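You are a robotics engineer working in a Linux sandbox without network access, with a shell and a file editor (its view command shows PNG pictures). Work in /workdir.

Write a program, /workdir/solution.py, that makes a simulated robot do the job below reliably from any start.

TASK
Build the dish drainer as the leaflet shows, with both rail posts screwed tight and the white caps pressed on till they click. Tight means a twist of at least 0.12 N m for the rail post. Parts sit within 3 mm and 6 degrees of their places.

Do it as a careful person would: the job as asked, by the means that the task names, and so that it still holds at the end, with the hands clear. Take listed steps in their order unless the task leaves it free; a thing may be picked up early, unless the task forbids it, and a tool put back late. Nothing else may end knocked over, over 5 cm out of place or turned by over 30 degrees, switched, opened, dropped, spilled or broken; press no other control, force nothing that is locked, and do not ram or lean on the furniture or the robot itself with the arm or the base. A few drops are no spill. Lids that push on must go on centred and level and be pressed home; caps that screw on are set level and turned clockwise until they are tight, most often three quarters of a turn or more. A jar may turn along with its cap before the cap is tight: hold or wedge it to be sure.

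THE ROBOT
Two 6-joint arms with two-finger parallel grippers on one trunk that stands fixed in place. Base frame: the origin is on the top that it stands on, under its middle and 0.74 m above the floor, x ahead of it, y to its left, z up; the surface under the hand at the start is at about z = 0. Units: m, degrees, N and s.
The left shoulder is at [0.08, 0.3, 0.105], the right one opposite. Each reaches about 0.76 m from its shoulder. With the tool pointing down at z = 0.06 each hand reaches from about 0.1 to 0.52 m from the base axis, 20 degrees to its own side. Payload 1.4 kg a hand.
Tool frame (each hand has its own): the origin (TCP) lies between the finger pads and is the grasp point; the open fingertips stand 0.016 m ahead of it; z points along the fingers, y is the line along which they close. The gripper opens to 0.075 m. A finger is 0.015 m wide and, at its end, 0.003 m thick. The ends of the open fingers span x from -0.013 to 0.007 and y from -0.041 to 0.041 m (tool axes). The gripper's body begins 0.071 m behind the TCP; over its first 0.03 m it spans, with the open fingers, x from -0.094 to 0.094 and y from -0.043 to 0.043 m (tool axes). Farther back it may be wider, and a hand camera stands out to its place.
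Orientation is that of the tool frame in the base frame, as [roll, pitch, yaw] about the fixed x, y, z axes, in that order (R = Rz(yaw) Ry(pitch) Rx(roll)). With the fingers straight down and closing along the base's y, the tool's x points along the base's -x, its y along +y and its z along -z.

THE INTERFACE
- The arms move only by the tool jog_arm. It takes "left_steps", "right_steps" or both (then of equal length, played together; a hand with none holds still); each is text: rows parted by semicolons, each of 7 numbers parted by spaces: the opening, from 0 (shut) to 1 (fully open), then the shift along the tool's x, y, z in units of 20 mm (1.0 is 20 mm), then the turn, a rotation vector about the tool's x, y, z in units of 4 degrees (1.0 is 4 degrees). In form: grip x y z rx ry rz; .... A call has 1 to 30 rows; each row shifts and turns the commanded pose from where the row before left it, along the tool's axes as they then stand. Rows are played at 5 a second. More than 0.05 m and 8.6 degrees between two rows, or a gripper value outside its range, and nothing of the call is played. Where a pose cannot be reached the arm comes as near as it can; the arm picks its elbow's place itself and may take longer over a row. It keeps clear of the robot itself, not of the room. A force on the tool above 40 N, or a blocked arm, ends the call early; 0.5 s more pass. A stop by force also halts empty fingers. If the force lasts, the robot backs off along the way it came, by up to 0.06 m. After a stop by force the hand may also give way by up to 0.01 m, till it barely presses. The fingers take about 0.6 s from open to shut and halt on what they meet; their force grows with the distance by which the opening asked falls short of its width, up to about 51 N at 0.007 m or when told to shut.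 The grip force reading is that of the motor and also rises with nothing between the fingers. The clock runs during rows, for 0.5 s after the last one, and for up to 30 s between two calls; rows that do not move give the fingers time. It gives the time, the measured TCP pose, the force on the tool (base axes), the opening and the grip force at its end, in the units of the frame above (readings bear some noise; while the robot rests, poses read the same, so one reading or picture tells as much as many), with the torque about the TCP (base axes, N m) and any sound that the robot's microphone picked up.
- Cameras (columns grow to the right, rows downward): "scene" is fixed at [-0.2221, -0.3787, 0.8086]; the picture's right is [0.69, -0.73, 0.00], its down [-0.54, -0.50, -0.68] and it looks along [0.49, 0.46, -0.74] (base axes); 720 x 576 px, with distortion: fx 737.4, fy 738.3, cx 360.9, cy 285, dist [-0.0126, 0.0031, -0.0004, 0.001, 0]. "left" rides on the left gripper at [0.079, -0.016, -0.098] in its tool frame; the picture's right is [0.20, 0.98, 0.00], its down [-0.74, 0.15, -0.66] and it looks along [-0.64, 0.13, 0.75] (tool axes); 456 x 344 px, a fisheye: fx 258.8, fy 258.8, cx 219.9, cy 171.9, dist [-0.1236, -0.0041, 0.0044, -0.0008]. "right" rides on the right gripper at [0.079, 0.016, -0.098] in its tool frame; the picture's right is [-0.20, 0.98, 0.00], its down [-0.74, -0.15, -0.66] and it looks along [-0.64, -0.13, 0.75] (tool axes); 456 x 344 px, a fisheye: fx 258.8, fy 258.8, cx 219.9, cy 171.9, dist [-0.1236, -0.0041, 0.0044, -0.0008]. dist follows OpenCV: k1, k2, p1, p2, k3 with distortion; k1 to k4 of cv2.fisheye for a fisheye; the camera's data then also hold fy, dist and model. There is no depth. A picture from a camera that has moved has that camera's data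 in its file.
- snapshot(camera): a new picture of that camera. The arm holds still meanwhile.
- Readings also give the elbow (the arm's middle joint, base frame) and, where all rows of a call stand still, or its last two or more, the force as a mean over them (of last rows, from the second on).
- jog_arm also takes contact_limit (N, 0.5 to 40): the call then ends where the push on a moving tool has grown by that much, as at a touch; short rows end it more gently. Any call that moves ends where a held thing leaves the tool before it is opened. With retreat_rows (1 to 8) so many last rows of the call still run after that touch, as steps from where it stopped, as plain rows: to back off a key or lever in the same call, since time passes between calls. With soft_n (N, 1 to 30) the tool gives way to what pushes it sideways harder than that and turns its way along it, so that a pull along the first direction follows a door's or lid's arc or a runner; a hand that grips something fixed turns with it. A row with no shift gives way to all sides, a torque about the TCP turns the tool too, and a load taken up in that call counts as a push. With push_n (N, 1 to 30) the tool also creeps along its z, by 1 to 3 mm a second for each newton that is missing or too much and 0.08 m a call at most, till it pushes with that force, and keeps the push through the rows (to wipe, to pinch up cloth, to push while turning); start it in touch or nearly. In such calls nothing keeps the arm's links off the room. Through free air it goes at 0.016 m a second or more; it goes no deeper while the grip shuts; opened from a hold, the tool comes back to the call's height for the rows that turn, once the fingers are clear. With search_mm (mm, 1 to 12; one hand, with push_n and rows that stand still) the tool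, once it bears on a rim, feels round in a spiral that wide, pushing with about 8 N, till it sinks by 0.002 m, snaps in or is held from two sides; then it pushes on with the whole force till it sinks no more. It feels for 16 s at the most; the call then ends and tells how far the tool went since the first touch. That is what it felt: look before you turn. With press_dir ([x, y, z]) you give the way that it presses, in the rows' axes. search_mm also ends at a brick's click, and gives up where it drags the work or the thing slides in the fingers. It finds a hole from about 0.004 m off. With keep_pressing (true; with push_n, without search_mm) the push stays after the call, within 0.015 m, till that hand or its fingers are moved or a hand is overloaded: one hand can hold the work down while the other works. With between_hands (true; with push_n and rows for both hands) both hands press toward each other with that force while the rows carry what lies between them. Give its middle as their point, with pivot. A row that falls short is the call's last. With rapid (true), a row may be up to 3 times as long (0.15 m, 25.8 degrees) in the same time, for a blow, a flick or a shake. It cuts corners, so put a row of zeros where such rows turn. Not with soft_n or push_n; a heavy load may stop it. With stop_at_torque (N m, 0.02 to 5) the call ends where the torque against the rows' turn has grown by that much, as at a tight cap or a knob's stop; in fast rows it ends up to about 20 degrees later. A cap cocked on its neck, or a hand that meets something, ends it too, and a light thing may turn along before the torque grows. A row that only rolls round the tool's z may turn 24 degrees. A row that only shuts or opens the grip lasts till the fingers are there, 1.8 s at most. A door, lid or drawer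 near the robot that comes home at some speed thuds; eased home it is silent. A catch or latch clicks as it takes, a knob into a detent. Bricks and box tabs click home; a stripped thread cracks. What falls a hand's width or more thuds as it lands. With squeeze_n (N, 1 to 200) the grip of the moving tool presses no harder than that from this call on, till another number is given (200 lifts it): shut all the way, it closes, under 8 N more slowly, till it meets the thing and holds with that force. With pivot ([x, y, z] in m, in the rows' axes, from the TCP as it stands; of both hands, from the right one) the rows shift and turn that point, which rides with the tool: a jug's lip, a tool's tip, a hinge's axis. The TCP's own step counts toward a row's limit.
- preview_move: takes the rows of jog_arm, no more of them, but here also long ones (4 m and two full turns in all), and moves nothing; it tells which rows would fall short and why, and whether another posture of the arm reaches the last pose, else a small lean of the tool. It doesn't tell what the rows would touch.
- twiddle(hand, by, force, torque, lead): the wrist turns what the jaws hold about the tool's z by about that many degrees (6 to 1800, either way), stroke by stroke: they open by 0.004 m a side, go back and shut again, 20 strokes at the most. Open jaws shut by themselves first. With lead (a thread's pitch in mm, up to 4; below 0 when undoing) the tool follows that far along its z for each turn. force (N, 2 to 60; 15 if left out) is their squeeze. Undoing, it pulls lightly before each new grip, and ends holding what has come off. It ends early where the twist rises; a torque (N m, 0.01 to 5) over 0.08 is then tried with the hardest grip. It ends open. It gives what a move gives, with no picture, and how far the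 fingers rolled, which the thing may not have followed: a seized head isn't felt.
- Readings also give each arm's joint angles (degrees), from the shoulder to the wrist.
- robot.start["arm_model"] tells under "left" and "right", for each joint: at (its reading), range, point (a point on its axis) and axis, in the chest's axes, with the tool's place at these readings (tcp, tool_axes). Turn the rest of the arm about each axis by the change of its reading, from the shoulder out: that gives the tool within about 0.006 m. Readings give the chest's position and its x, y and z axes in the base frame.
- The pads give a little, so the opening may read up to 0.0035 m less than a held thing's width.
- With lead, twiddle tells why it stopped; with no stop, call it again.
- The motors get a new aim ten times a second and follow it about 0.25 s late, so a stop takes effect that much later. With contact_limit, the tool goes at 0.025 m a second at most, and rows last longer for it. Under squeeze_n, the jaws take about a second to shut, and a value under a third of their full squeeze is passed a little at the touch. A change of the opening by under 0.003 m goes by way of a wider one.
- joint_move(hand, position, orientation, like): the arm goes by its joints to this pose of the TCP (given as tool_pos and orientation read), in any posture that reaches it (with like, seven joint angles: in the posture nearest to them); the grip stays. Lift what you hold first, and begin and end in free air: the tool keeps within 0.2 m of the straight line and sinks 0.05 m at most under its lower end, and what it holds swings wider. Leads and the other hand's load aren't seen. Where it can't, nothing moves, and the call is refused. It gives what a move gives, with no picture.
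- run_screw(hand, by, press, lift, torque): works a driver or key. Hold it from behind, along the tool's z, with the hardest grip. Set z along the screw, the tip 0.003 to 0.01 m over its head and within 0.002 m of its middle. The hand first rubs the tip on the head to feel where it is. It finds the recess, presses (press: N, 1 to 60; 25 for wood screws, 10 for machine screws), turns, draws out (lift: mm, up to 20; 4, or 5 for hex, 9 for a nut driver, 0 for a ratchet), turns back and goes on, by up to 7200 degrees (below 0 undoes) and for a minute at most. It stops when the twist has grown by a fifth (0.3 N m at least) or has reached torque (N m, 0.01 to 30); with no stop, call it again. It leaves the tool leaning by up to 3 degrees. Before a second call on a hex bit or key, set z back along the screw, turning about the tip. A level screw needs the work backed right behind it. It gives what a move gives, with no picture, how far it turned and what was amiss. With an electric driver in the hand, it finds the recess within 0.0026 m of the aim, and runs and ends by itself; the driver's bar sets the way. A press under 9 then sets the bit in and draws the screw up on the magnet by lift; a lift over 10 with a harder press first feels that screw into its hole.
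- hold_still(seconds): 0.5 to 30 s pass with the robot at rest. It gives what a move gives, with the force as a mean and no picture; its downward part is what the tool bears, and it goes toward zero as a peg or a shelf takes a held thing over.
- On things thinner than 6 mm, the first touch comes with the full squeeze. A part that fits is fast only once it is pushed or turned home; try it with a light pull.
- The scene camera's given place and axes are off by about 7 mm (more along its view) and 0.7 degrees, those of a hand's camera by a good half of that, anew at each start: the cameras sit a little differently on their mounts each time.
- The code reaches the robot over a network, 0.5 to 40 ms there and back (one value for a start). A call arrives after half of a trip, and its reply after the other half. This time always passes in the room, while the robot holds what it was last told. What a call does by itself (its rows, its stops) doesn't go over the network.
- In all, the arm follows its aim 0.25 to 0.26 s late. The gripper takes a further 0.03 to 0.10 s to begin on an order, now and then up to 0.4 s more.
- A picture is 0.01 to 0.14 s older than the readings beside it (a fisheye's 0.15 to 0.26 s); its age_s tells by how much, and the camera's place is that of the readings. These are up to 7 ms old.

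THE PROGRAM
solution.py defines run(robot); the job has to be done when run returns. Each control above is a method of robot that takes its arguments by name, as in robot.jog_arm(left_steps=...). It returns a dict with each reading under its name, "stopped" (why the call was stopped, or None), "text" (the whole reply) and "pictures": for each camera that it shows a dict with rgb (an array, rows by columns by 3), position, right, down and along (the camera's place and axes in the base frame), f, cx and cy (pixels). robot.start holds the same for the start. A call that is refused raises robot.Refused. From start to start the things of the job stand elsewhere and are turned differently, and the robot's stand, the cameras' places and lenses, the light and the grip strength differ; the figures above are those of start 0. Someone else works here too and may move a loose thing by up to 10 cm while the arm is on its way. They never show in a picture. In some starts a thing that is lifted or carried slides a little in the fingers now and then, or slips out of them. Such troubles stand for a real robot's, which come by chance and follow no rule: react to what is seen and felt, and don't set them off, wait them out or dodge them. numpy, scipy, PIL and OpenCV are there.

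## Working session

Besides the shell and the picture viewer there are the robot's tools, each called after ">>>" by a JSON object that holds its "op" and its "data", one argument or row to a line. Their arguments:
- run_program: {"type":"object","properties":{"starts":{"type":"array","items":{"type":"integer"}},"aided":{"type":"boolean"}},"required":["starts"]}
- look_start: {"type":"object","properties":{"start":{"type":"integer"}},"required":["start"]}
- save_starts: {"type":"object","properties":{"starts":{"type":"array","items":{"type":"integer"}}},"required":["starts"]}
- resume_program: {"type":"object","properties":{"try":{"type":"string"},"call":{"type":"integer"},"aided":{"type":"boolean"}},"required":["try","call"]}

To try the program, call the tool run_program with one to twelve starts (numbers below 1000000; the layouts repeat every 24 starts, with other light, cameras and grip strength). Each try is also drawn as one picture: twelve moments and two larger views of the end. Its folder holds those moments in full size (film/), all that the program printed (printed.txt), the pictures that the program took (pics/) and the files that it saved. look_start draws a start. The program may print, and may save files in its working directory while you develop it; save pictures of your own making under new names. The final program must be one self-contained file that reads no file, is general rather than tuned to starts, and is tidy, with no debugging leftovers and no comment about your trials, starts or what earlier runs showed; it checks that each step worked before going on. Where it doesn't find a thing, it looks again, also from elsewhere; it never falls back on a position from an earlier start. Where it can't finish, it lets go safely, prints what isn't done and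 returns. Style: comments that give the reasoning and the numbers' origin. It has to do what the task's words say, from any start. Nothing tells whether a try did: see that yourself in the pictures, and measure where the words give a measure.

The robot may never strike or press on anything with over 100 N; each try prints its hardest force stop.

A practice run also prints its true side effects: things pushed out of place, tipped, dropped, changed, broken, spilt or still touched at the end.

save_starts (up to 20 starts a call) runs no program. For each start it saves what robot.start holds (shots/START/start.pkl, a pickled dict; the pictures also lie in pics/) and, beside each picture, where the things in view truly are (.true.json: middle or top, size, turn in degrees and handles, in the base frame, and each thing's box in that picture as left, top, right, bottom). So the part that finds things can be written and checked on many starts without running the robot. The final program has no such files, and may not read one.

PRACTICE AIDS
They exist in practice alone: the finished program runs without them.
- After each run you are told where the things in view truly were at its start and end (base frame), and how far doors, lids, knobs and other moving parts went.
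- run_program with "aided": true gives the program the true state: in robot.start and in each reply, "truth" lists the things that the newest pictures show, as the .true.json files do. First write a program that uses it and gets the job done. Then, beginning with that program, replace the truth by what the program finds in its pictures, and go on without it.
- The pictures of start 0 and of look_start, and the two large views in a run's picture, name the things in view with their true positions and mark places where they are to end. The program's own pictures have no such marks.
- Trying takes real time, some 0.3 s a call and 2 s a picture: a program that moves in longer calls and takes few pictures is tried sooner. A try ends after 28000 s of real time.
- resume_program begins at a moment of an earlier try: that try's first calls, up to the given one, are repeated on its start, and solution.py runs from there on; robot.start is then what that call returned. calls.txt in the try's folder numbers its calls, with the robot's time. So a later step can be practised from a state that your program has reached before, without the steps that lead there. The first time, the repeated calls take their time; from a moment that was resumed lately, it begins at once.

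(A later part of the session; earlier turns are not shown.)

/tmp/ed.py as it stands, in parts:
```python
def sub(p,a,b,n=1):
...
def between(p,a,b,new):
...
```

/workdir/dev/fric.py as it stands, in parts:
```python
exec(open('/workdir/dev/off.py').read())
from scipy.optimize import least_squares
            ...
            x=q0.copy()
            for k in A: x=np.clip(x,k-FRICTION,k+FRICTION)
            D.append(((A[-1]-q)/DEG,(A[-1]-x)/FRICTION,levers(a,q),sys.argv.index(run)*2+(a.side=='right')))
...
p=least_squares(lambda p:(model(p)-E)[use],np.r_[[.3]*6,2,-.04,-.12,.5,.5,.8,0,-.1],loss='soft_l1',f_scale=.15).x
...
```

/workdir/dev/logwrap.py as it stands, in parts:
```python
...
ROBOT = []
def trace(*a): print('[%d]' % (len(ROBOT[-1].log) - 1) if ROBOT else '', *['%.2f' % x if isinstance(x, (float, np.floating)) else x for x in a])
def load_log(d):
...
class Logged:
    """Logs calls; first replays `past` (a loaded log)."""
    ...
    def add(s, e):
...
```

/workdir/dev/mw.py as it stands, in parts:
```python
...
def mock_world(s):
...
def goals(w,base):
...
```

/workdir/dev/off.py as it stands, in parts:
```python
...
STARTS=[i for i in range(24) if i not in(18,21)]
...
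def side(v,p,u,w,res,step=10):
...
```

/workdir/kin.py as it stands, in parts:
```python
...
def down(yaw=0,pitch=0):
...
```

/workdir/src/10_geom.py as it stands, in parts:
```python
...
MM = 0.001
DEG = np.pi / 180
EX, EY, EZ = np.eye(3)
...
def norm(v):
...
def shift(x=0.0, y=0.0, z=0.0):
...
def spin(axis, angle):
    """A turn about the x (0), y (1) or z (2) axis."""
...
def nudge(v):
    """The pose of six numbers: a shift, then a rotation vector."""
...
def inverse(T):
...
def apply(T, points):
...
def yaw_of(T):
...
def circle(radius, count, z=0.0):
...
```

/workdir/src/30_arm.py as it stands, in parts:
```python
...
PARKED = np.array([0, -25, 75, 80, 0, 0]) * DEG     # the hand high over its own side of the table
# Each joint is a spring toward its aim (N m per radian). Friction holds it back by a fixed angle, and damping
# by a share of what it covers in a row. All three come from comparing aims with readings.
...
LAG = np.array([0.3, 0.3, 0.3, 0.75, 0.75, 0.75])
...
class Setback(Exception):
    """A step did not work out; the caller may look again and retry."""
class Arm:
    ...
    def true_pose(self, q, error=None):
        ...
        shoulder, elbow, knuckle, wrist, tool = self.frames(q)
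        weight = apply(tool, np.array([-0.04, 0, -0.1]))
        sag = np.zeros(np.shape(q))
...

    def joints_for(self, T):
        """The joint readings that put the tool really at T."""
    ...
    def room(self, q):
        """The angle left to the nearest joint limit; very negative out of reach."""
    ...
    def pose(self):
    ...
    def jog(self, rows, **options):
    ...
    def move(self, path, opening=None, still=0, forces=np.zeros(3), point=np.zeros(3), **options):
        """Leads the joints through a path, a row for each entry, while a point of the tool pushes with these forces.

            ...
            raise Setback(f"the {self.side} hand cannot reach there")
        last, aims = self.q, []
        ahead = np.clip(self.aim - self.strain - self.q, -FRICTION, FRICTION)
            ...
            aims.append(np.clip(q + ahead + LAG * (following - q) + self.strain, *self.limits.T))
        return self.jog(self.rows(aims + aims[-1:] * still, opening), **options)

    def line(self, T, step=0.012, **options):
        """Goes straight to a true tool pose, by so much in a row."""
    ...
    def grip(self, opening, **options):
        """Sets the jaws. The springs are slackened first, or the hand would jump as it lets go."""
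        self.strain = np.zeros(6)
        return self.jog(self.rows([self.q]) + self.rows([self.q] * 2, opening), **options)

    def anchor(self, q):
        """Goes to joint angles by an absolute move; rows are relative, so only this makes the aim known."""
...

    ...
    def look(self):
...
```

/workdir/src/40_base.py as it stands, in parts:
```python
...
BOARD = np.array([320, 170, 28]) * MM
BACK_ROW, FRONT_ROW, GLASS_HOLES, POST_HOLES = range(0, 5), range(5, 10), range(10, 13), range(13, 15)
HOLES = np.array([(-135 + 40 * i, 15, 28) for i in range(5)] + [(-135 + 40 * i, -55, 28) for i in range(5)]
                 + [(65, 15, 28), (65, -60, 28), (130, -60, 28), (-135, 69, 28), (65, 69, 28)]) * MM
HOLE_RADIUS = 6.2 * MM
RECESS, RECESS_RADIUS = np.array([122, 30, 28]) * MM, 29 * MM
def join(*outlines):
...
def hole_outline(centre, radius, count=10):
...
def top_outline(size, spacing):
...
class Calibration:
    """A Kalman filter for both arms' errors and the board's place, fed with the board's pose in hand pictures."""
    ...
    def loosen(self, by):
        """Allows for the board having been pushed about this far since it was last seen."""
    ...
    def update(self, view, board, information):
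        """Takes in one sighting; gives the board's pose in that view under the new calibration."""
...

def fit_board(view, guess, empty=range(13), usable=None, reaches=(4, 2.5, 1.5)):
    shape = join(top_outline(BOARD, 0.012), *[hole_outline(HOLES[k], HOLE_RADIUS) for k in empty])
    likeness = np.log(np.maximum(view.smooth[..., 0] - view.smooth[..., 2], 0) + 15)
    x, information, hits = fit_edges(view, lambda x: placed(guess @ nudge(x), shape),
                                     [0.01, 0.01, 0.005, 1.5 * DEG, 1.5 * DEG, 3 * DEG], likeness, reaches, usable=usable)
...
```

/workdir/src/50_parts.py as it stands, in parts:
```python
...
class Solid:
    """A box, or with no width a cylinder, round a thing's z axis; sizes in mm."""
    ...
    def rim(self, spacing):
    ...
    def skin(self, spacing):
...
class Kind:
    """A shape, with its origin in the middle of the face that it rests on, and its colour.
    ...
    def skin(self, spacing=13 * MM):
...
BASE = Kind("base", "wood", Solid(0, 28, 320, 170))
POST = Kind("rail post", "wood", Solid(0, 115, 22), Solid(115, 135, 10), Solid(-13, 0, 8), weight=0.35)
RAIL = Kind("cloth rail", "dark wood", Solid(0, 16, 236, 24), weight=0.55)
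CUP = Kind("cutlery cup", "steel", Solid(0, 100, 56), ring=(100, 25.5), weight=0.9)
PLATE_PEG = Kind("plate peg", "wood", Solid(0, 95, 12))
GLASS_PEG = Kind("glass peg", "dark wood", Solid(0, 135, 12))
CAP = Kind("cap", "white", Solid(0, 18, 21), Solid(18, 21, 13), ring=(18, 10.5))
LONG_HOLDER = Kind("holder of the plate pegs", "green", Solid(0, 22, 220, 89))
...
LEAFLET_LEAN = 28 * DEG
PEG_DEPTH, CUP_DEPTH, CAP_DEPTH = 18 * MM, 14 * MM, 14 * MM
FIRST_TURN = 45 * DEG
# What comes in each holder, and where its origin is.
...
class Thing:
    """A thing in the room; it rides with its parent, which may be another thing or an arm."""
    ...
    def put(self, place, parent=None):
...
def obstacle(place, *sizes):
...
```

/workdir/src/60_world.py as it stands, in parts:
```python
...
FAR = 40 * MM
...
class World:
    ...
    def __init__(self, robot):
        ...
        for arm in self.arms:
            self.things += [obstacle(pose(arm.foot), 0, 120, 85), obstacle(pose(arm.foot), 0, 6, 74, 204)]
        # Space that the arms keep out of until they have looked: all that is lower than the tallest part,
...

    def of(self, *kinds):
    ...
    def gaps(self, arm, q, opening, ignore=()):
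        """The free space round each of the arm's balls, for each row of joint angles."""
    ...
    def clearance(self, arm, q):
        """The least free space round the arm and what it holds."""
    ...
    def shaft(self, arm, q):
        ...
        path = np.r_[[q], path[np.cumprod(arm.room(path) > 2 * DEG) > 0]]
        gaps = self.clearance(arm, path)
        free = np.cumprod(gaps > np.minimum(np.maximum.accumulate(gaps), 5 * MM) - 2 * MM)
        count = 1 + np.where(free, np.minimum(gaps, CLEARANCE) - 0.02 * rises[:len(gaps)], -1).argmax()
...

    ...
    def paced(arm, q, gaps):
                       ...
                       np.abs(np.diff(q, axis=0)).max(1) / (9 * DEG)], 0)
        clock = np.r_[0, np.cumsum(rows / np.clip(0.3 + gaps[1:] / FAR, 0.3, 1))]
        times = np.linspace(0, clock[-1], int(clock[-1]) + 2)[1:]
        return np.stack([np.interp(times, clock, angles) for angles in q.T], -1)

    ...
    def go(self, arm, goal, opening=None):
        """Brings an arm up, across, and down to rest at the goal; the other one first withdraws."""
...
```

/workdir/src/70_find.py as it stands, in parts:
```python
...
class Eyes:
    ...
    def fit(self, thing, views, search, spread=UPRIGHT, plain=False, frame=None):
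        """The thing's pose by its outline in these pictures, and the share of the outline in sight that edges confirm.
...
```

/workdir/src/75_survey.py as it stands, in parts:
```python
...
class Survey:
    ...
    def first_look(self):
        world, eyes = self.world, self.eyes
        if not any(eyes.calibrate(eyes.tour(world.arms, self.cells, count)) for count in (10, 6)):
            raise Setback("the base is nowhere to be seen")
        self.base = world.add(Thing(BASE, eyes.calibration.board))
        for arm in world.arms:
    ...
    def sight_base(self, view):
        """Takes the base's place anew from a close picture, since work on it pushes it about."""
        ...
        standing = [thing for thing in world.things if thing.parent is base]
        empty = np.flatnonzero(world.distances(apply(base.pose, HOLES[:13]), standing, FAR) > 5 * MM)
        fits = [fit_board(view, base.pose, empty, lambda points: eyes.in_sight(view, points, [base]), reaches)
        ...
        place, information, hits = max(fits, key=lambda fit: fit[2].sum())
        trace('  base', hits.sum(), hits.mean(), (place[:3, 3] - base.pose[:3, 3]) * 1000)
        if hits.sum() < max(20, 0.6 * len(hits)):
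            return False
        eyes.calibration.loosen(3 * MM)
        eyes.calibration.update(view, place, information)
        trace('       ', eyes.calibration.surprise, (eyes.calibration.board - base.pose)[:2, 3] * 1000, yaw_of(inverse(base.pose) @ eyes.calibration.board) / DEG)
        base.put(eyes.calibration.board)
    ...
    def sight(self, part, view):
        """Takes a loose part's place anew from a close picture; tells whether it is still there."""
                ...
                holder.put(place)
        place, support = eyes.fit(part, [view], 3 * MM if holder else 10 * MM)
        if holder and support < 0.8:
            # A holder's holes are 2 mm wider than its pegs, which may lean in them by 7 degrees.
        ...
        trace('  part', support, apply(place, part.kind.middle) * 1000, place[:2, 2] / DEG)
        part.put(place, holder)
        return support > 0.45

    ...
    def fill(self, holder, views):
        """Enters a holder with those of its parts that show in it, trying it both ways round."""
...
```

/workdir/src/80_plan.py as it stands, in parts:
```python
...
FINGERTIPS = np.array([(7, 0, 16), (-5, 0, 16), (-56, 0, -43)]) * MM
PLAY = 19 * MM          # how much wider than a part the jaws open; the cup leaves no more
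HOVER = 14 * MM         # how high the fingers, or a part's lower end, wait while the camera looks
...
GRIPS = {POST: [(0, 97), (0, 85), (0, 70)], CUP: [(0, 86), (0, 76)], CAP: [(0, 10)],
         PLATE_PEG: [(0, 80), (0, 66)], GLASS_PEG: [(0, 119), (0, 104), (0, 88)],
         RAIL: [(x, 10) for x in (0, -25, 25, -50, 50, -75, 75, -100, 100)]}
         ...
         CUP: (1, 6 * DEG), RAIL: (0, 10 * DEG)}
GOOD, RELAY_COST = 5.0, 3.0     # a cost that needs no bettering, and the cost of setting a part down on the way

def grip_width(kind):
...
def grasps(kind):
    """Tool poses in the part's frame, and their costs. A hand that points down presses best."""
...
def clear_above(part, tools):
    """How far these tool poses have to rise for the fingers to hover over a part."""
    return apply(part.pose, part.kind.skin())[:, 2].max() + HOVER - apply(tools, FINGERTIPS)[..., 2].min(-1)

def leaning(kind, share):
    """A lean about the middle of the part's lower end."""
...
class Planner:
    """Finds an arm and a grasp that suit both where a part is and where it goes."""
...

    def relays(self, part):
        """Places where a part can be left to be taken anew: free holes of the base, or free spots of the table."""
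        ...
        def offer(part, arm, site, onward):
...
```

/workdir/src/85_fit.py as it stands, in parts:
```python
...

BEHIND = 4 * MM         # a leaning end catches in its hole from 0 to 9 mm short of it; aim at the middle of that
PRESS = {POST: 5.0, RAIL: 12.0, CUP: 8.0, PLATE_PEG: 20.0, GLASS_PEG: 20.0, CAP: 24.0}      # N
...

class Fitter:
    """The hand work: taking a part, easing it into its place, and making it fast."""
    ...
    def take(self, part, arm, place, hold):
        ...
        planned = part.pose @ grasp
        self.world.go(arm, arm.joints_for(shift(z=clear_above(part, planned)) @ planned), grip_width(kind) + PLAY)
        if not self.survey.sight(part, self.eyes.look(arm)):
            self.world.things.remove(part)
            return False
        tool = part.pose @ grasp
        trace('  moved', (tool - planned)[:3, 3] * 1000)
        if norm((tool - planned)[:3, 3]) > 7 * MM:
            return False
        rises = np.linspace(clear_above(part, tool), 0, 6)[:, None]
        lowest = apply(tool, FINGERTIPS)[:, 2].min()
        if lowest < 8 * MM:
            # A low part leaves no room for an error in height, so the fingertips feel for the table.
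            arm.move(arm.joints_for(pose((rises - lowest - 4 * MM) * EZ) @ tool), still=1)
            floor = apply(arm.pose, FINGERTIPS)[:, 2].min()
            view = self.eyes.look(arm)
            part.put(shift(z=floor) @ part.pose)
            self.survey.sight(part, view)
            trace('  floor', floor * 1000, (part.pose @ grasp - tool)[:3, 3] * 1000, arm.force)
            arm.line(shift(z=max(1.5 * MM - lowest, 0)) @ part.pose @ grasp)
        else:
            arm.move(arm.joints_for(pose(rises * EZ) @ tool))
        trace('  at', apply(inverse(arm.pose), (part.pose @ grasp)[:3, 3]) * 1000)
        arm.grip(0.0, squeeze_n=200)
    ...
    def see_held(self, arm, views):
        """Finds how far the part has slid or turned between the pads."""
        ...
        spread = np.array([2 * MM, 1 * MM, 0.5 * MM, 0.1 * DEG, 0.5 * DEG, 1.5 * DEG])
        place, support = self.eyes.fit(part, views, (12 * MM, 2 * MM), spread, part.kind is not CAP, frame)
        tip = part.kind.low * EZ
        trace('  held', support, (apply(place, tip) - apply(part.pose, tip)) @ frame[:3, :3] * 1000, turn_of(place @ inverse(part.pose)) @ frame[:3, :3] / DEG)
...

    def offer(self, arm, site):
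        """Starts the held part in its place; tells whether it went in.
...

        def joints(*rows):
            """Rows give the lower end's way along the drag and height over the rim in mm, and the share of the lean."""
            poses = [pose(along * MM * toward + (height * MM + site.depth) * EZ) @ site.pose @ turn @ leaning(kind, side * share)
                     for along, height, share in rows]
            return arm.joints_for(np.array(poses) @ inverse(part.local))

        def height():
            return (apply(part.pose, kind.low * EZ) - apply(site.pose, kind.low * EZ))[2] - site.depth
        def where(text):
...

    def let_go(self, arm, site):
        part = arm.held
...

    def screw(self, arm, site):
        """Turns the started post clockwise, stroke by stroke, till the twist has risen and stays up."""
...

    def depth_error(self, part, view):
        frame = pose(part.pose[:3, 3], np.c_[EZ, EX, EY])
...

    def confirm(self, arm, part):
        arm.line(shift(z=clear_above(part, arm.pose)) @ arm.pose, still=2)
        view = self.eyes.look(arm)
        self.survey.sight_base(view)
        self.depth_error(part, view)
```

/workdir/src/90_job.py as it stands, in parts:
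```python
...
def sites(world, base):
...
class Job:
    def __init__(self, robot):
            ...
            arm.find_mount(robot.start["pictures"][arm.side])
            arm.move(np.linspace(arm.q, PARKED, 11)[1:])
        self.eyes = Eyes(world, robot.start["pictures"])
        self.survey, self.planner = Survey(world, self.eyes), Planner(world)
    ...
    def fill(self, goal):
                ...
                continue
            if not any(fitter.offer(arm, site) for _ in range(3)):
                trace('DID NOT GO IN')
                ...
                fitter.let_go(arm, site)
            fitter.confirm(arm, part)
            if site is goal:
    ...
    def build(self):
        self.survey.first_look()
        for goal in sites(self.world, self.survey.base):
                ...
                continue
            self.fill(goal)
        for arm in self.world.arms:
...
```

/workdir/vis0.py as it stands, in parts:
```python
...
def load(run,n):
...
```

View /workdir/v/m.png

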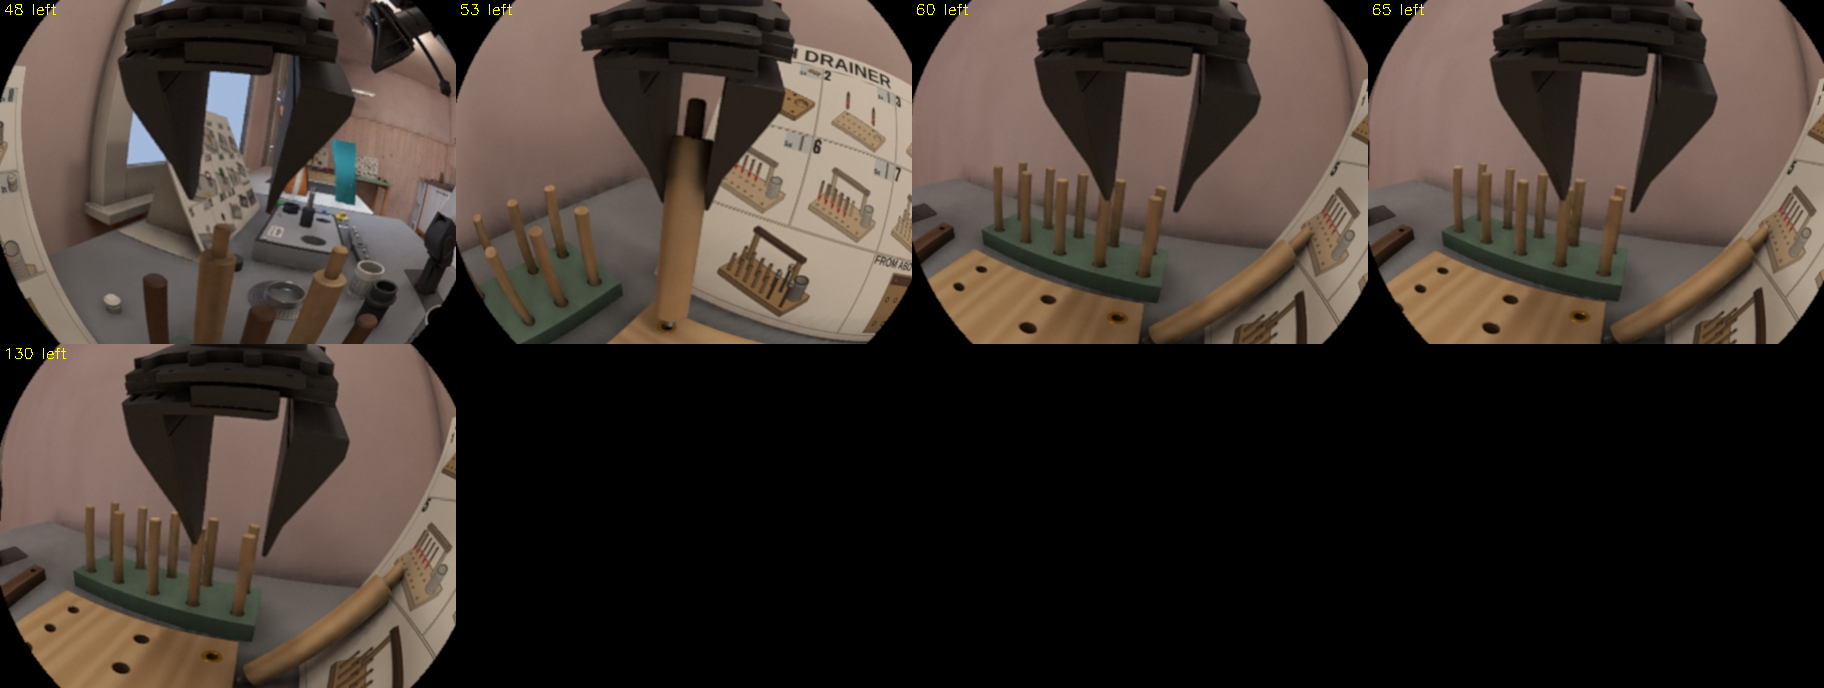

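```bash
cd /workdir && python3 - <<'E'
exec(open('/workdir/dev/ed.py').read())
between('30_arm.py',"# Each joint is a spring","LAG =",'''# Each joint is a spring toward its aim (N m per radian). Friction holds it back by a fixed angle and by a share of its
# load, as if a force acted at the hand's middle; a little of the hand's weight is not carried; damping holds a joint
# back by a share of what it covers in a row. All of this comes from comparing aims with readings.
STIFFNESS = np.array([80, 80, 80, 10, 10, 10.0])
FRICTION = np.array([0.32, 0.0, 0.05, 0.45, 0.62, 0.55]) * DEG
LOAD_FRICTION, SAG = np.array([0, 4.1, 4.1, 1.0, 1.0, 0]), 0.45      # N
HAND_MIDDLE = np.array([-0.04, 0, -0.11])
''')
sub('30_arm.py',"weight = apply(tool, np.array([-0.04, 0, -0.1]))","weight = apply(tool, HAND_MIDDLE)")
between('30_arm.py',"        last, aims = self.q, []","        return self.jog(self.rows(aims",'''        last, aims, way = self.q, [], None
        for q, following, force in zip(path, np.r_[path[1:], path[-1:]], np.broadcast_to(forces, (len(path), 3))):
            lever = self.rates(q, HAND_MIDDLE)[2] / STIFFNESS
            friction, moves = FRICTION + LOAD_FRICTION * np.abs(lever), np.abs(q - last) > 0.1 * DEG
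            if way is None:
                way = np.clip((self.aim - self.strain - self.q) / (friction + 1e-6), -1, 1)
            way, last = np.where(moves, np.sign(q - last), way), np.where(moves, q, last)
            self.strain = SAG * lever + force @ self.rates(q, point) / STIFFNESS
            if self.held:
                self.strain += self.held.kind.weight * self.rates(q, apply(self.held.local, self.held.kind.middle))[2] / STIFFNESS
            aims.append(np.clip(q + way * friction + LAG * (following - q) + self.strain, *self.limits.T))
''')
between('30_arm.py',"        self.strain = np.zeros(6)\n        return self.jog","    def anchor",'''        self.strain = SAG * self.rates(self.q, HAND_MIDDLE)[2] / STIFFNESS
        return self.jog(self.rows([self.q + self.strain]) + self.rows([self.aim] * 2, opening), **options)

''')
sub('50_parts.py',"PEG_DEPTH, CUP_DEPTH, CAP_DEPTH = 18 * MM, 14 * MM, 14 * MM","PEG_DEPTH, CUP_DEPTH, CAP_DEPTH = 18 * MM, 18 * MM, 12 * MM")
sub('50_parts.py',"Solid(18, 21, 13)","Solid(18, 22, 12)")
sub('60_world.py',"obstacle(pose(arm.foot), 0, 120, 85)","obstacle(pose(arm.foot), 0, 130, 118)")
sub('60_world.py',"        gaps = self.clearance(arm, path)\n        free =","        gaps = np.maximum(self.clearance(arm, path), 0)\n        free =")
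between('60_world.py',"        clock = np.r_[0","        return np.stack([np.interp",'''        clock = np.r_[0, np.cumsum(rows / np.clip(0.12 + 1.3 * gaps[1:] / FAR, 0.12, 1))]
        # Half and quarter rows at the ends keep the hand from swinging past its goal.
        times = np.cumsum(np.r_[0.5, np.ones(int(clock[-1])), 0.5, 0.25, 0.1])
        times *= clock[-1] / times[-1]
''')
# board outline: inserts too, denser edges
between('40_base.py',"def fit_board","    likeness = np.log",'''def fit_board(view, guess, empty=range(13), usable=None, reaches=(4, 2.5, 1.5)):
    holes = [hole_outline(HOLES[k], INSERT_RADIUS if k in POST_HOLES else HOLE_RADIUS) for k in empty]
    shape = join(top_outline(BOARD, 0.01), *holes)
''')
sub('40_base.py',"HOLE_RADIUS = 6.2 * MM","HOLE_RADIUS, INSERT_RADIUS = 6.2 * MM, 4.2 * MM")
sub('75_survey.py',"apply(base.pose, HOLES[:13]), standing","apply(base.pose, HOLES), standing")
sub('75_survey.py',"hits.sum() < max(20, 0.6 * len(hits))","hits.sum() < max(10, 0.6 * len(hits))")
sub('75_survey.py',"        eyes.calibration.loosen(3 * MM)\n","")
sub('75_survey.py',"        trace('  base', hits.sum(), hits.mean(), (place[:3, 3] - base.pose[:3, 3]) * 1000)\n","")
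sub('75_survey.py',"len(hits)):\n","len(hits)):\n            trace('  base unseen', hits.sum(), len(hits))\n")
sub('75_survey.py',"trace('       ', ","trace('  base', hits.sum(), len(hits), ")
sub('75_survey.py',"        part.put(place, holder)\n        return support > 0.45","        part.put(place if support > 0.45 else expected, holder)\n        return support > 0.45")
sub('75_survey.py',"        place, support = eyes.fit(part, [view], 3 * MM if holder else 10 * MM)\n        if holder and support < 0.8:","        expected, (place, support) = part.pose, eyes.fit(part, [view], 5 * MM if holder else 10 * MM)\n        if holder and support < 0.65:")
sub('80_plan.py','''    def relays(self''','''    def swing(self, post):
        """The arm and the tool poses, in the post's frame, of the longest clockwise stroke that has room."""
        holds, best = grasps(POST)[0], (0, None, None)
        holds = holds[:len(holds) // len(GRIPS[POST])]
        turns = spin(2, -np.arange(0, 2 * np.pi, STROKE_STEP))
        for arm in self.world.arms:
            for hold in holds:
                tools = post.pose @ turns @ hold
                strain = np.max([self.strain(arm, shift(z=rise) @ tools, grip_width(POST) + PLAY, [post])
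                                 for rise in (0, clear_above(post, tools))], 0)
                for first in np.flatnonzero(strain < 4):
                    stroke = np.roll(np.arange(len(turns)), -first)[:25]
                    stroke = stroke[np.cumprod(strain[stroke] < 4) > 0]
                    # The more the hand points down, the more it turns by its wrist alone, and the less it shoves.
                    worth = len(stroke) * (1 - 0.5 * abs(hold[0, 2])) - strain[stroke].mean()
                    if worth > best[0] and len(stroke) > 4:
                        best = worth, arm, turns[stroke] @ hold
        if not best[1]:
            raise Setback("there is no room to turn the post")
        return best[1:]

    def relays(self''')
sub('80_plan.py',"GOOD, RELAY_COST","STROKE_STEP = 7.5 * DEG\nGOOD, RELAY_COST")

F='85_fit.py'
between(F,"BEHIND =","class Fitter",'''# A leaning end catches in its hole from 0 to 9 mm short of it. Where it lands, try by try (mm along and across the drag):
LANDINGS = [(-4, 0), (-7, 0), (-5, 2.5), (-5, -2.5), (-9, 0)]
PRESS = {POST: 6.0, RAIL: 10.0, CUP: 8.0, PLATE_PEG: 18.0, GLASS_PEG: 18.0, CAP: 20.0}      # N
MAX_STRETCH = 55 * MM   # an aim farther from the tool than this counts as a blocked arm
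SCREW_SQUEEZE = 42.0    # N; the pads slip round a post at about 0.3 N m then, which is tight and spares the thread
TIGHT = 0.14            # N m over the twist of a free stroke


''')
between(F,"        self.world.go(arm, arm.joints_for(shift(z=clear_above(part, planned))","        trace('  at'",'''        self.world.go(arm, arm.joints_for(shift(z=clear_above(part, planned)) @ planned), grip_width(kind) + PLAY)
        view = self.eyes.look(arm)
        if not self.survey.sight(part, view):
            self.world.things.remove(part)
            return False
        tool = part.pose @ grasp
        trace('  moved', (tool - planned)[:3, 3] * 1000)
        if norm((tool - planned)[:3, 3]) > 9 * MM:
            return False
        rises = np.r_[np.arange(clear_above(part, tool), 8 * MM, -8 * MM), 4 * MM, MM, 0][:, None]
        lowest = apply(tool, FINGERTIPS)[:, 2].min()
        if lowest < 8 * MM:
            # A low part leaves no room for an error in height, so the fingertips feel for the table.
            arm.move(arm.joints_for(pose((rises - lowest - 4 * MM) * EZ) @ tool))
            floor, ray = apply(arm.pose, FINGERTIPS)[:, 2].min(), part.middle - view.eye
            part.put(pose(ray * floor / ray[2]) @ part.pose)
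            trace('  floor', floor * 1000, (part.pose @ grasp - tool)[:3, 3] * 1000, arm.force)
            arm.line(shift(z=max(1.5 * MM - lowest, 0)) @ part.pose @ grasp)
        else:
            arm.move(arm.joints_for(pose(rises * EZ) @ tool))
''')
sub('80_plan.py','''    """How far these tool poses have to rise for the fingers to hover over a part."""
    return apply(part.pose, part.kind.skin())[:, 2].max() + HOVER - apply(tools, FINGERTIPS)[..., 2].min(-1)''','''    """How far these tool poses have to rise for the fingers to hover over a part, and not to put a low one in the shade."""
    return max(apply(part.pose, part.kind.skin())[:, 2].max() + HOVER, 55 * MM * (part.kind is CAP)) - apply(tools, FINGERTIPS)[..., 2].min(-1)''')
sub(F,"(12 * MM, 2 * MM), spread, part.kind is not CAP, frame)\n        tip","(min(part.kind.half.max() / 4, 12 * MM), 2 * MM), spread, True, frame)\n        tip")
sub(F,"def offer(self, arm, site):","def offer(self, arm, site, landing):")
between(F,"        def joints(*rows):","        def height():",'''        def joints(*rows):
            """Rows give the lower end's way along the drag and height over the rim in mm, and the share of the lean."""
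            poses = [pose((along * toward + landing[1] * across + height * EZ) * MM + site.depth * EZ)
                     @ site.pose @ turn @ leaning(kind, side * share) for along, height, share in rows]
            return arm.joints_for(np.array(poses) @ inverse(part.local))

''')
between(F,"        def height():","    def let_go",'''        def progress():
            """The lower end's place along and across the drag, and over the rim."""
            gap = apply(part.pose, kind.low * EZ) - apply(site.pose, (kind.low + site.depth) * EZ)
            trace('    end', gap @ np.c_[toward, across, EZ] * 1000, part.pose[:3, 2] @ np.c_[toward, across] / DEG, arm.force @ np.c_[toward, across, EZ])
            return gap @ np.c_[toward, across, EZ]

        self.world.go(arm, joints((landing[0], HOVER / MM, 1))[0])
        trace('  offer side', side, landing, progress()[2])
        view = self.eyes.look(arm)
        self.survey.sight_base(view)
        self.see_held(arm, [view])
        self.eyes.calibration.loosen(1.5 * MM)
        end = apply(part.local, kind.low * EZ)
        arm.move(joints(*[(landing[0], z, 1) for z in (11, 7, 4, 1, -2)]), forces=np.outer([0, 0, 0, -1, -2], EZ), point=end)
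        landed = progress()
        # Way, depth and lean of the end; force along the drag, across it, and down.
        rows = np.array([(-3, -1, 1, 1, 0.3, 2), (-2, -1, 1, 1.7, -0.3, 2), (-1, -1, 1, 2.2, 0.3, 2), (0, -1, 1, 2.5, -0.3, 2), (1, -2, 1, 2.5, 0, 2),
                         (1, -3, 0.8, 2, 0.8, 4), (1, -4, 0.6, 2, -0.8, 4), (1, -5, 0.4, 2, 0.8, 4), (1, -6, 0.2, 1.5, -0.8, 4),
                         (0, -7, 0, 1, 0.8, 4), (0, -8, 0, 0, -0.8, 4), (0, -9, 0, 0, 0, 4)])
        path, forces = joints(*(rows[:, :3] + [0, landed[2] / MM, 0])), rows[:, 3:] @ [toward, across, -EZ]
        arm.move(path[:5], forces=forces[:5], point=end)
        dragged = progress()
        if dragged[0] > 8 * MM and dragged[2] > landed[2] - 2 * MM:
            return False
        arm.move(path[5:], forces=forces[5:], point=end)
        return progress()[2] < min(landed[2], MM) - 4.5 * MM

    def press(self, arm, site):
        """Pushes the started part home along its axis, so that the loose base is not shoved; gives what was heard."""
        part, kind = arm.held, arm.held.kind
        end, point = apply(part.pose, kind.low * EZ), apply(part.local, kind.low * EZ)
        left = max(end[2] - apply(site.pose, kind.low * EZ)[2], MM)
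        upright = pose(end) @ nudge(np.r_[0, 0, 0, np.cross(part.pose[:3, 2], EZ)]) @ pose(-end) @ arm.pose
        path = arm.joints_for(shift(z=-left * np.array([0.4, 0.7, 1, 1, 1, 1, 1])) @ upright)
        rates = arm.rates(arm.q, point)
        force = min(PRESS[kind], MAX_STRETCH / norm(arm.rates(arm.q, np.zeros(3)) @ (rates[2] / STIFFNESS)))
        # A little sideways force that goes round frees a part that has jammed askew.
        forces = np.outer([0.3, 0.3, 0.4, 0.6, 0.8, 1, 1], -force * EZ) + np.r_[circle(1.0, 3), circle(1.0, 3), [np.zeros(3)]]
        heard = arm.move(path, forces=forces, point=point).get("heard")
        trace('  pressed', force, (part.pose - site.pose)[:3, 3] * 1000, part.pose[:2, 2] / DEG, arm.force, heard)
        arm.move(path[-2:], forces=np.outer([-0.5 * force, -1], EZ), point=point)
        trace('  eased', (part.pose - site.pose)[:3, 3] * 1000, part.pose[:2, 2] / DEG, arm.force)
        if kind in (PLATE_PEG, GLASS_PEG):
            before = part.pose[2, 3]
            arm.move(arm.joints_for(shift(z=np.array([2, 4, 6]) * MM) @ arm.pose))
            trace('  pulled', (part.pose[2, 3] - before) * 1000, arm.force)
            arm.move(path[-2:], forces=-3 * EZ, point=point)
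        return heard

''')
between(F,"    def screw(self","    def depth_error",'''    def start_thread(self, arm, site):
        """Turns the post a little under a push, after which it stands by itself."""
        post, about = arm.held, pose(site.pose[:3, 3])
        turns = spin(2, -np.arange(STROKE_STEP, FIRST_TURN + DEG, STROKE_STEP))
        place = shift(z=THREAD) @ site.pose @ spin(2, yaw_of(inverse(site.pose) @ post.pose))
        arm.move(arm.joints_for(place @ turns @ inverse(post.local)), forces=-PRESS[POST] * EZ, point=post.local[:3, 3], still=1)
        trace('  started', (post.pose - site.pose)[:3, 3] * 1000, arm.force)

    def screw(self, post):
        """Turns the started post clockwise, stroke by stroke, till the twist has risen and stays up."""
        (arm, stroke), opening = self.planner.swing(post), grip_width(POST) + PLAY
        trace('  stroke', arm.side, len(stroke), np.arcsin(norm(stroke[0][:2, 2])) / DEG)
        self.world.go(arm, arm.joints_for(post.pose @ stroke[0]), opening)
        twists = []
        while len(twists) * (len(stroke) - 1) * STROKE_STEP < 2400 * DEG:
            self.eyes.calibration.loosen(1.5 * MM)
            view = self.eyes.look(arm)
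            self.survey.sight_base(view)
            self.depth_error(post, view)
            path = arm.joints_for(post.pose @ stroke)
            arm.grip(0.0, squeeze_n=SCREW_SQUEEZE)
            if abs(arm.width + 1.5 * MM - grip_width(POST)) > 3 * MM:
                raise Setback("the post is not between the fingers")
            reply = arm.move(path[1:], forces=-(2.0 if twists else 5.0) * EZ, point=inverse(stroke[0])[:3, 3])
            twists.append(reply[arm.side + "_wrist_torque"][2])
            trace('  turned', reply[arm.side + "_wrist_torque"], arm.force, (arm.pose - post.pose @ stroke[-1])[:3, 3] * 1000, reply.get('heard'))
            arm.grip(opening)
            if len(twists) > 4 and min(twists[-2:]) > np.median(twists[:-2]) + TIGHT:
                return arm
            arm.move(path[-2::-1], still=1)
        trace('NOT TIGHT')
        return arm

''')
sub('50_parts.py',"FIRST_TURN = 45 * DEG","THREAD, FIRST_TURN = 5 * MM, 45 * DEG       # a post's stud drops in freely up to its last 5 mm")
between(F,"    def confirm(",None,'''    def confirm(self, arm, part):
        view = self.eyes.look(arm)
        self.survey.sight_base(view)
        self.depth_error(part, view)
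''')
sub(F,"spread, part.kind is not CAP, frame)","spread, True, frame)")
between('90_job.py',"            if not any(fitter.offer","            fitter.confirm",'''            if not any(fitter.offer(arm, site, landing) for landing in LANDINGS):
                raise Setback('DID NOT GO IN')
            if goal.kind is POST:
                fitter.start_thread(arm, site)
                fitter.let_go(arm, site)
                arm = fitter.screw(part)
            else:
                fitter.press(arm, site)
                fitter.let_go(arm, site)
''')
between('90_job.py',"        self.survey.first_look()","            self.fill(goal)",'''        if not self.survey.base:
            self.survey.first_look()
        for goal in sites(self.world, self.survey.base):
            if skip(self, goal) or any(part.fitted and norm(part.middle - goal.middle) < 0.01 for part in self.world.of(goal.kind)):
                continue
            checkpoint(self)
''')
sub('90_job.py',"            arm.move(np.linspace(arm.q, PARKED, 11)[1:])\n","")
sub('75_survey.py',"        world, eyes = self.world, self.eyes\n        if not any(eyes.calibrate","        world, eyes = self.world, self.eyes\n        for arm in world.arms:\n            arm.move(np.linspace(arm.q, PARKED, 11)[1:])\n        if not any(eyes.calibrate")
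sub('/workdir/dev/fric.py',"k-FRICTION,k+FRICTION","k-FR,k+FR");sub('/workdir/dev/fric.py',"D=[]","D=[];FR=np.array([0.32, 0.8, 0.95, 0.7, 0.6, 0.5])*DEG")
E
cat >> dev/logwrap.py <<'E'


# ---- checkpoints: state_<call>.pkl
G = {}; FROM = None
def skip(job, goal): return False
def checkpoint(job):
    robot = ROBOT[-1] if ROBOT else None
    if not robot or not robot.r: return
    w, e = job.world, job.eyes; names = {id(v): k for k, v in globals().items() if isinstance(v, Kind)}
    def T(t): return dict(kind=names.get(id(t.kind)) or [s.__dict__ for s in t.kind.solids], parent=w.things.index(t.parent) if t.parent in w.things else None, attrs={k: v for k, v in t.__dict__.items() if k not in ('kind', 'parent')})
    pickle.dump(dict(arms=[{k: v for k, v in a.__dict__.items() if k not in ('robot', 'held', 'reply')} for a in w.arms], things=[T(t) for t in w.things], unseen=[T(t) for t in w.unseen],
                     cal=(e.calibration.state, e.calibration.doubt), grey=[e.grey[a] for a in w.arms], rng=w.random.bit_generator.state), open('state_%d.pkl' % (len(robot.log) - 1), 'wb'))
def restore(job, run, call):
    d = pickle.load(open('/workdir/runs/%s/state_%d.pkl' % (run, call), 'rb')); w, e = job.world, job.eyes
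    def T(t):
        if isinstance(t['kind'], str): kind = globals()[t['kind']]
        else:
            ss = [Solid(0, 1, 1) for _ in t['kind']]; [s.__dict__.update(x) for s, x in zip(ss, t['kind'])]; kind = Kind('obstacle', None, *ss)
        th = Thing(kind, pose()); th.__dict__.update(t['attrs']); return th
    w.things = [T(t) for t in d['things']]; w.unseen = [T(t) for t in d['unseen']]; w.table = w.things[0]; w.random.bit_generator.state = d['rng']
    for th, t in zip(w.things, d['things']): th.parent = None if t['parent'] is None else w.things[t['parent']]
    for a, x, g in zip(w.arms, d['arms'], d['grey']): a.__dict__.update(x); e.grey[a] = g
    job.survey.base = w.of(BASE)[0]; e.calibration = Calibration(w.arms, pose()); e.calibration.state, e.calibration.doubt = d['cal']
def resumed(robot, run, call, offline=False):
    """A job restored at a checkpoint; offline, the rest of the log is replayed."""
    log = load_log('/workdir/runs/' + run); r = Logged(robot, log if offline else log[:call + 1])
    for x in log[1:call + 1]: r.add(x)
    job = G['j'] = Job(r); restore(job, run, call); return job
def main(robot):
    job = G['j'] = resumed(robot.r, *FROM) if FROM else Job(robot)
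    job.build()
E
cat > dev/j1.py <<'E'
def which(robot):
    im=np.asarray(robot.start['pictures']['scene']['rgb'],float)
    return min((np.abs(cv2.imread(f)[...,::-1]-im).mean(),int(f.split('/')[3])) for f in glob.glob('/workdir/shots/*/pics/000_scene.png'))[1]
USE_HELD=True
def skip(job,goal):
    s=G.setdefault('s',None)
    if s is None: s=G['s']=which(ROBOT[-1])
    n=sum(p.fitted for p in job.world.of(PLATE_PEG))
    PRESS[PLATE_PEG]=[5,8,11,14,18][min(n,4)]
    if s in (0,1,9,13): return goal.kind not in (POST,RAIL)
    return goal.kind in (POST,RAIL) or goal.kind is PLATE_PEG and n>=4
E
./build.sh dev/j1.py
cat > /tmp/a.py <<'E'
exec(open('/workdir/dev/off.py').read());exec(open('/workdir/dev/mw.py').read())
for s in STARTS:
    w,base=mock_world(s);pl=Planner(w);gs=goals(w,base);o=[];t=time.time()
    for i in range(2):
        g=next(gs);p=[p for p in w.of(POST) if not p.fitted][0];p.put(g.pose,base);p.fitted=True
        a,st=pl.swing(p);h=inverse(spin(2,np.arctan2(-st[0][0,1],st[0][1,1])))@st[0];o.append((a.side[0],len(st),round(np.arctan2(h[0,2],-h[2,2])/DEG)))
    print(s,o,end='; ')
print(time.time()-t)
E
python3 /tmp/a.py; python3 /tmp/b.py 0 11 17
```

```text
0 [('l', 18, 34), ('l', 17, 50)]; 1 [('l', 19, 34), ('l', 17, 34)]; 2 [('l', 17, 26), ('l', 16, 34)]; 3 [('l', 19, 42), ('l', 18, 50)]; 4 [('l', 17, 34), ('r', 17, 42)]; 5 [('l', 18, 34), ('l', 16, 42)]; 6 [('l', 18, 26), ('l', 16, 34)]; 7 [('l', 18, 34), ('l', 17, 42)]; 8 [('l', 18, 26), ('l', 18, 34)]; 9 [('l', 18, 34), ('l', 17, 42)]; 10 [('l', 17, 26), ('l', 19, 42)]; 11 [('l', 18, 26), ('l', 18, 50)]; 12 [('l', 17, 26), ('l', 17, 42)]; 13 [('l', 18, 18), ('r', 19, 26)]; 14 [('l', 17, 34), ('l', 16, 42)]; 15 [('l', 19, 34), ('l', 18, 50)]; 16 [('l', 17, 26), ('l', 19, 42)]; 17 [('l', 19, 34),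 ('l', 18, 50)]; 19 [('l', 18, 26), ('l', 18, 42)]; 20 [('l', 18, 26), ('r', 17, 34)]; 22 [('l', 19, 26), ('r', 17, 18)]; 23 [('l', 17, 18), ('r', 18, 26)]; 0.46999025344848633
11 po:R58/5 po:R34/2 ra:R42/5 cu:R26/1 p:L34/1 p:L34/1 p:L34/2 p:L34/1 p:L34/1 p:L18/1 p:L18/1 p:L42/1 p:L18/1 p:L42/2 g:R26/1 g:R18/1 g:R26/1 ca:L18/3 ca:R18/3 ca:R18/3 6s
17 po:R58/5 po:R34/2 ra:L-38/12 cu:R18/1 p:L34/2 p:L34/2 p:L34/1 p:L34/1 p:L34/2 p:L18/1 p:L18/1 p:L18/1 p:L18/1 p:L18/1 g:R26/1 g:R18/1 g:R26/1 ca:L18/3 ca:R18/3 ca:L18/3 7s
```

```bash
cd /workdir && wc -l src/* dev/* && cat build.sh && cat dev/j1.py
```

```text
      88 src/10_geom.py
     148 src/20_view.py
     268 src/30_arm.py
     150 src/40_base.py
     140 src/50_parts.py
     173 src/60_world.py
     198 src/70_find.py
     121 src/75_survey.py
     187 src/80_plan.py
     185 src/85_fit.py
      69 src/90_job.py
      46 dev/e1.py
       9 dev/e2.py
      16 dev/e3.py
      21 dev/e4.py
      37 dev/e5.py
      32 dev/e6.py
      12 dev/e7.py
      17 dev/e8.py
       6 dev/ed.py
      56 dev/fing.py
      22 dev/fric.py
      69 dev/h.py
      11 dev/j1.py
      85 dev/logwrap.py
      24 dev/mock.py
      39 dev/mw.py
      96 dev/off.py
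       7 dev/s1.py
      28 dev/sv.py
   17364 dev/v8.pkl
   19724 total
#!/bin/sh
cd /workdir; if [ -n "$1" ]; then cat src/*.py dev/logwrap.py "$@" > solution.py; else cat src/*.py > solution.py; fi; python3 -m py_compile solution.py
def which(robot):
    im=np.asarray(robot.start['pictures']['scene']['rgb'],float)
    return min((np.abs(cv2.imread(f)[...,::-1]-im).mean(),int(f.split('/')[3])) for f in glob.glob('/workdir/shots/*/pics/000_scene.png'))[1]
USE_HELD=True
def skip(job,goal):
    s=G.setdefault('s',None)
    if s is None: s=G['s']=which(ROBOT[-1])
    n=sum(p.fitted for p in job.world.of(PLATE_PEG))
    PRESS[PLATE_PEG]=[5,8,11,14,18][min(n,4)]
    if s in (0,1,9,13): return goal.kind not in (POST,RAIL)
    return goal.kind in (POST,RAIL) or goal.kind is PLATE_PEG and n>=4
```

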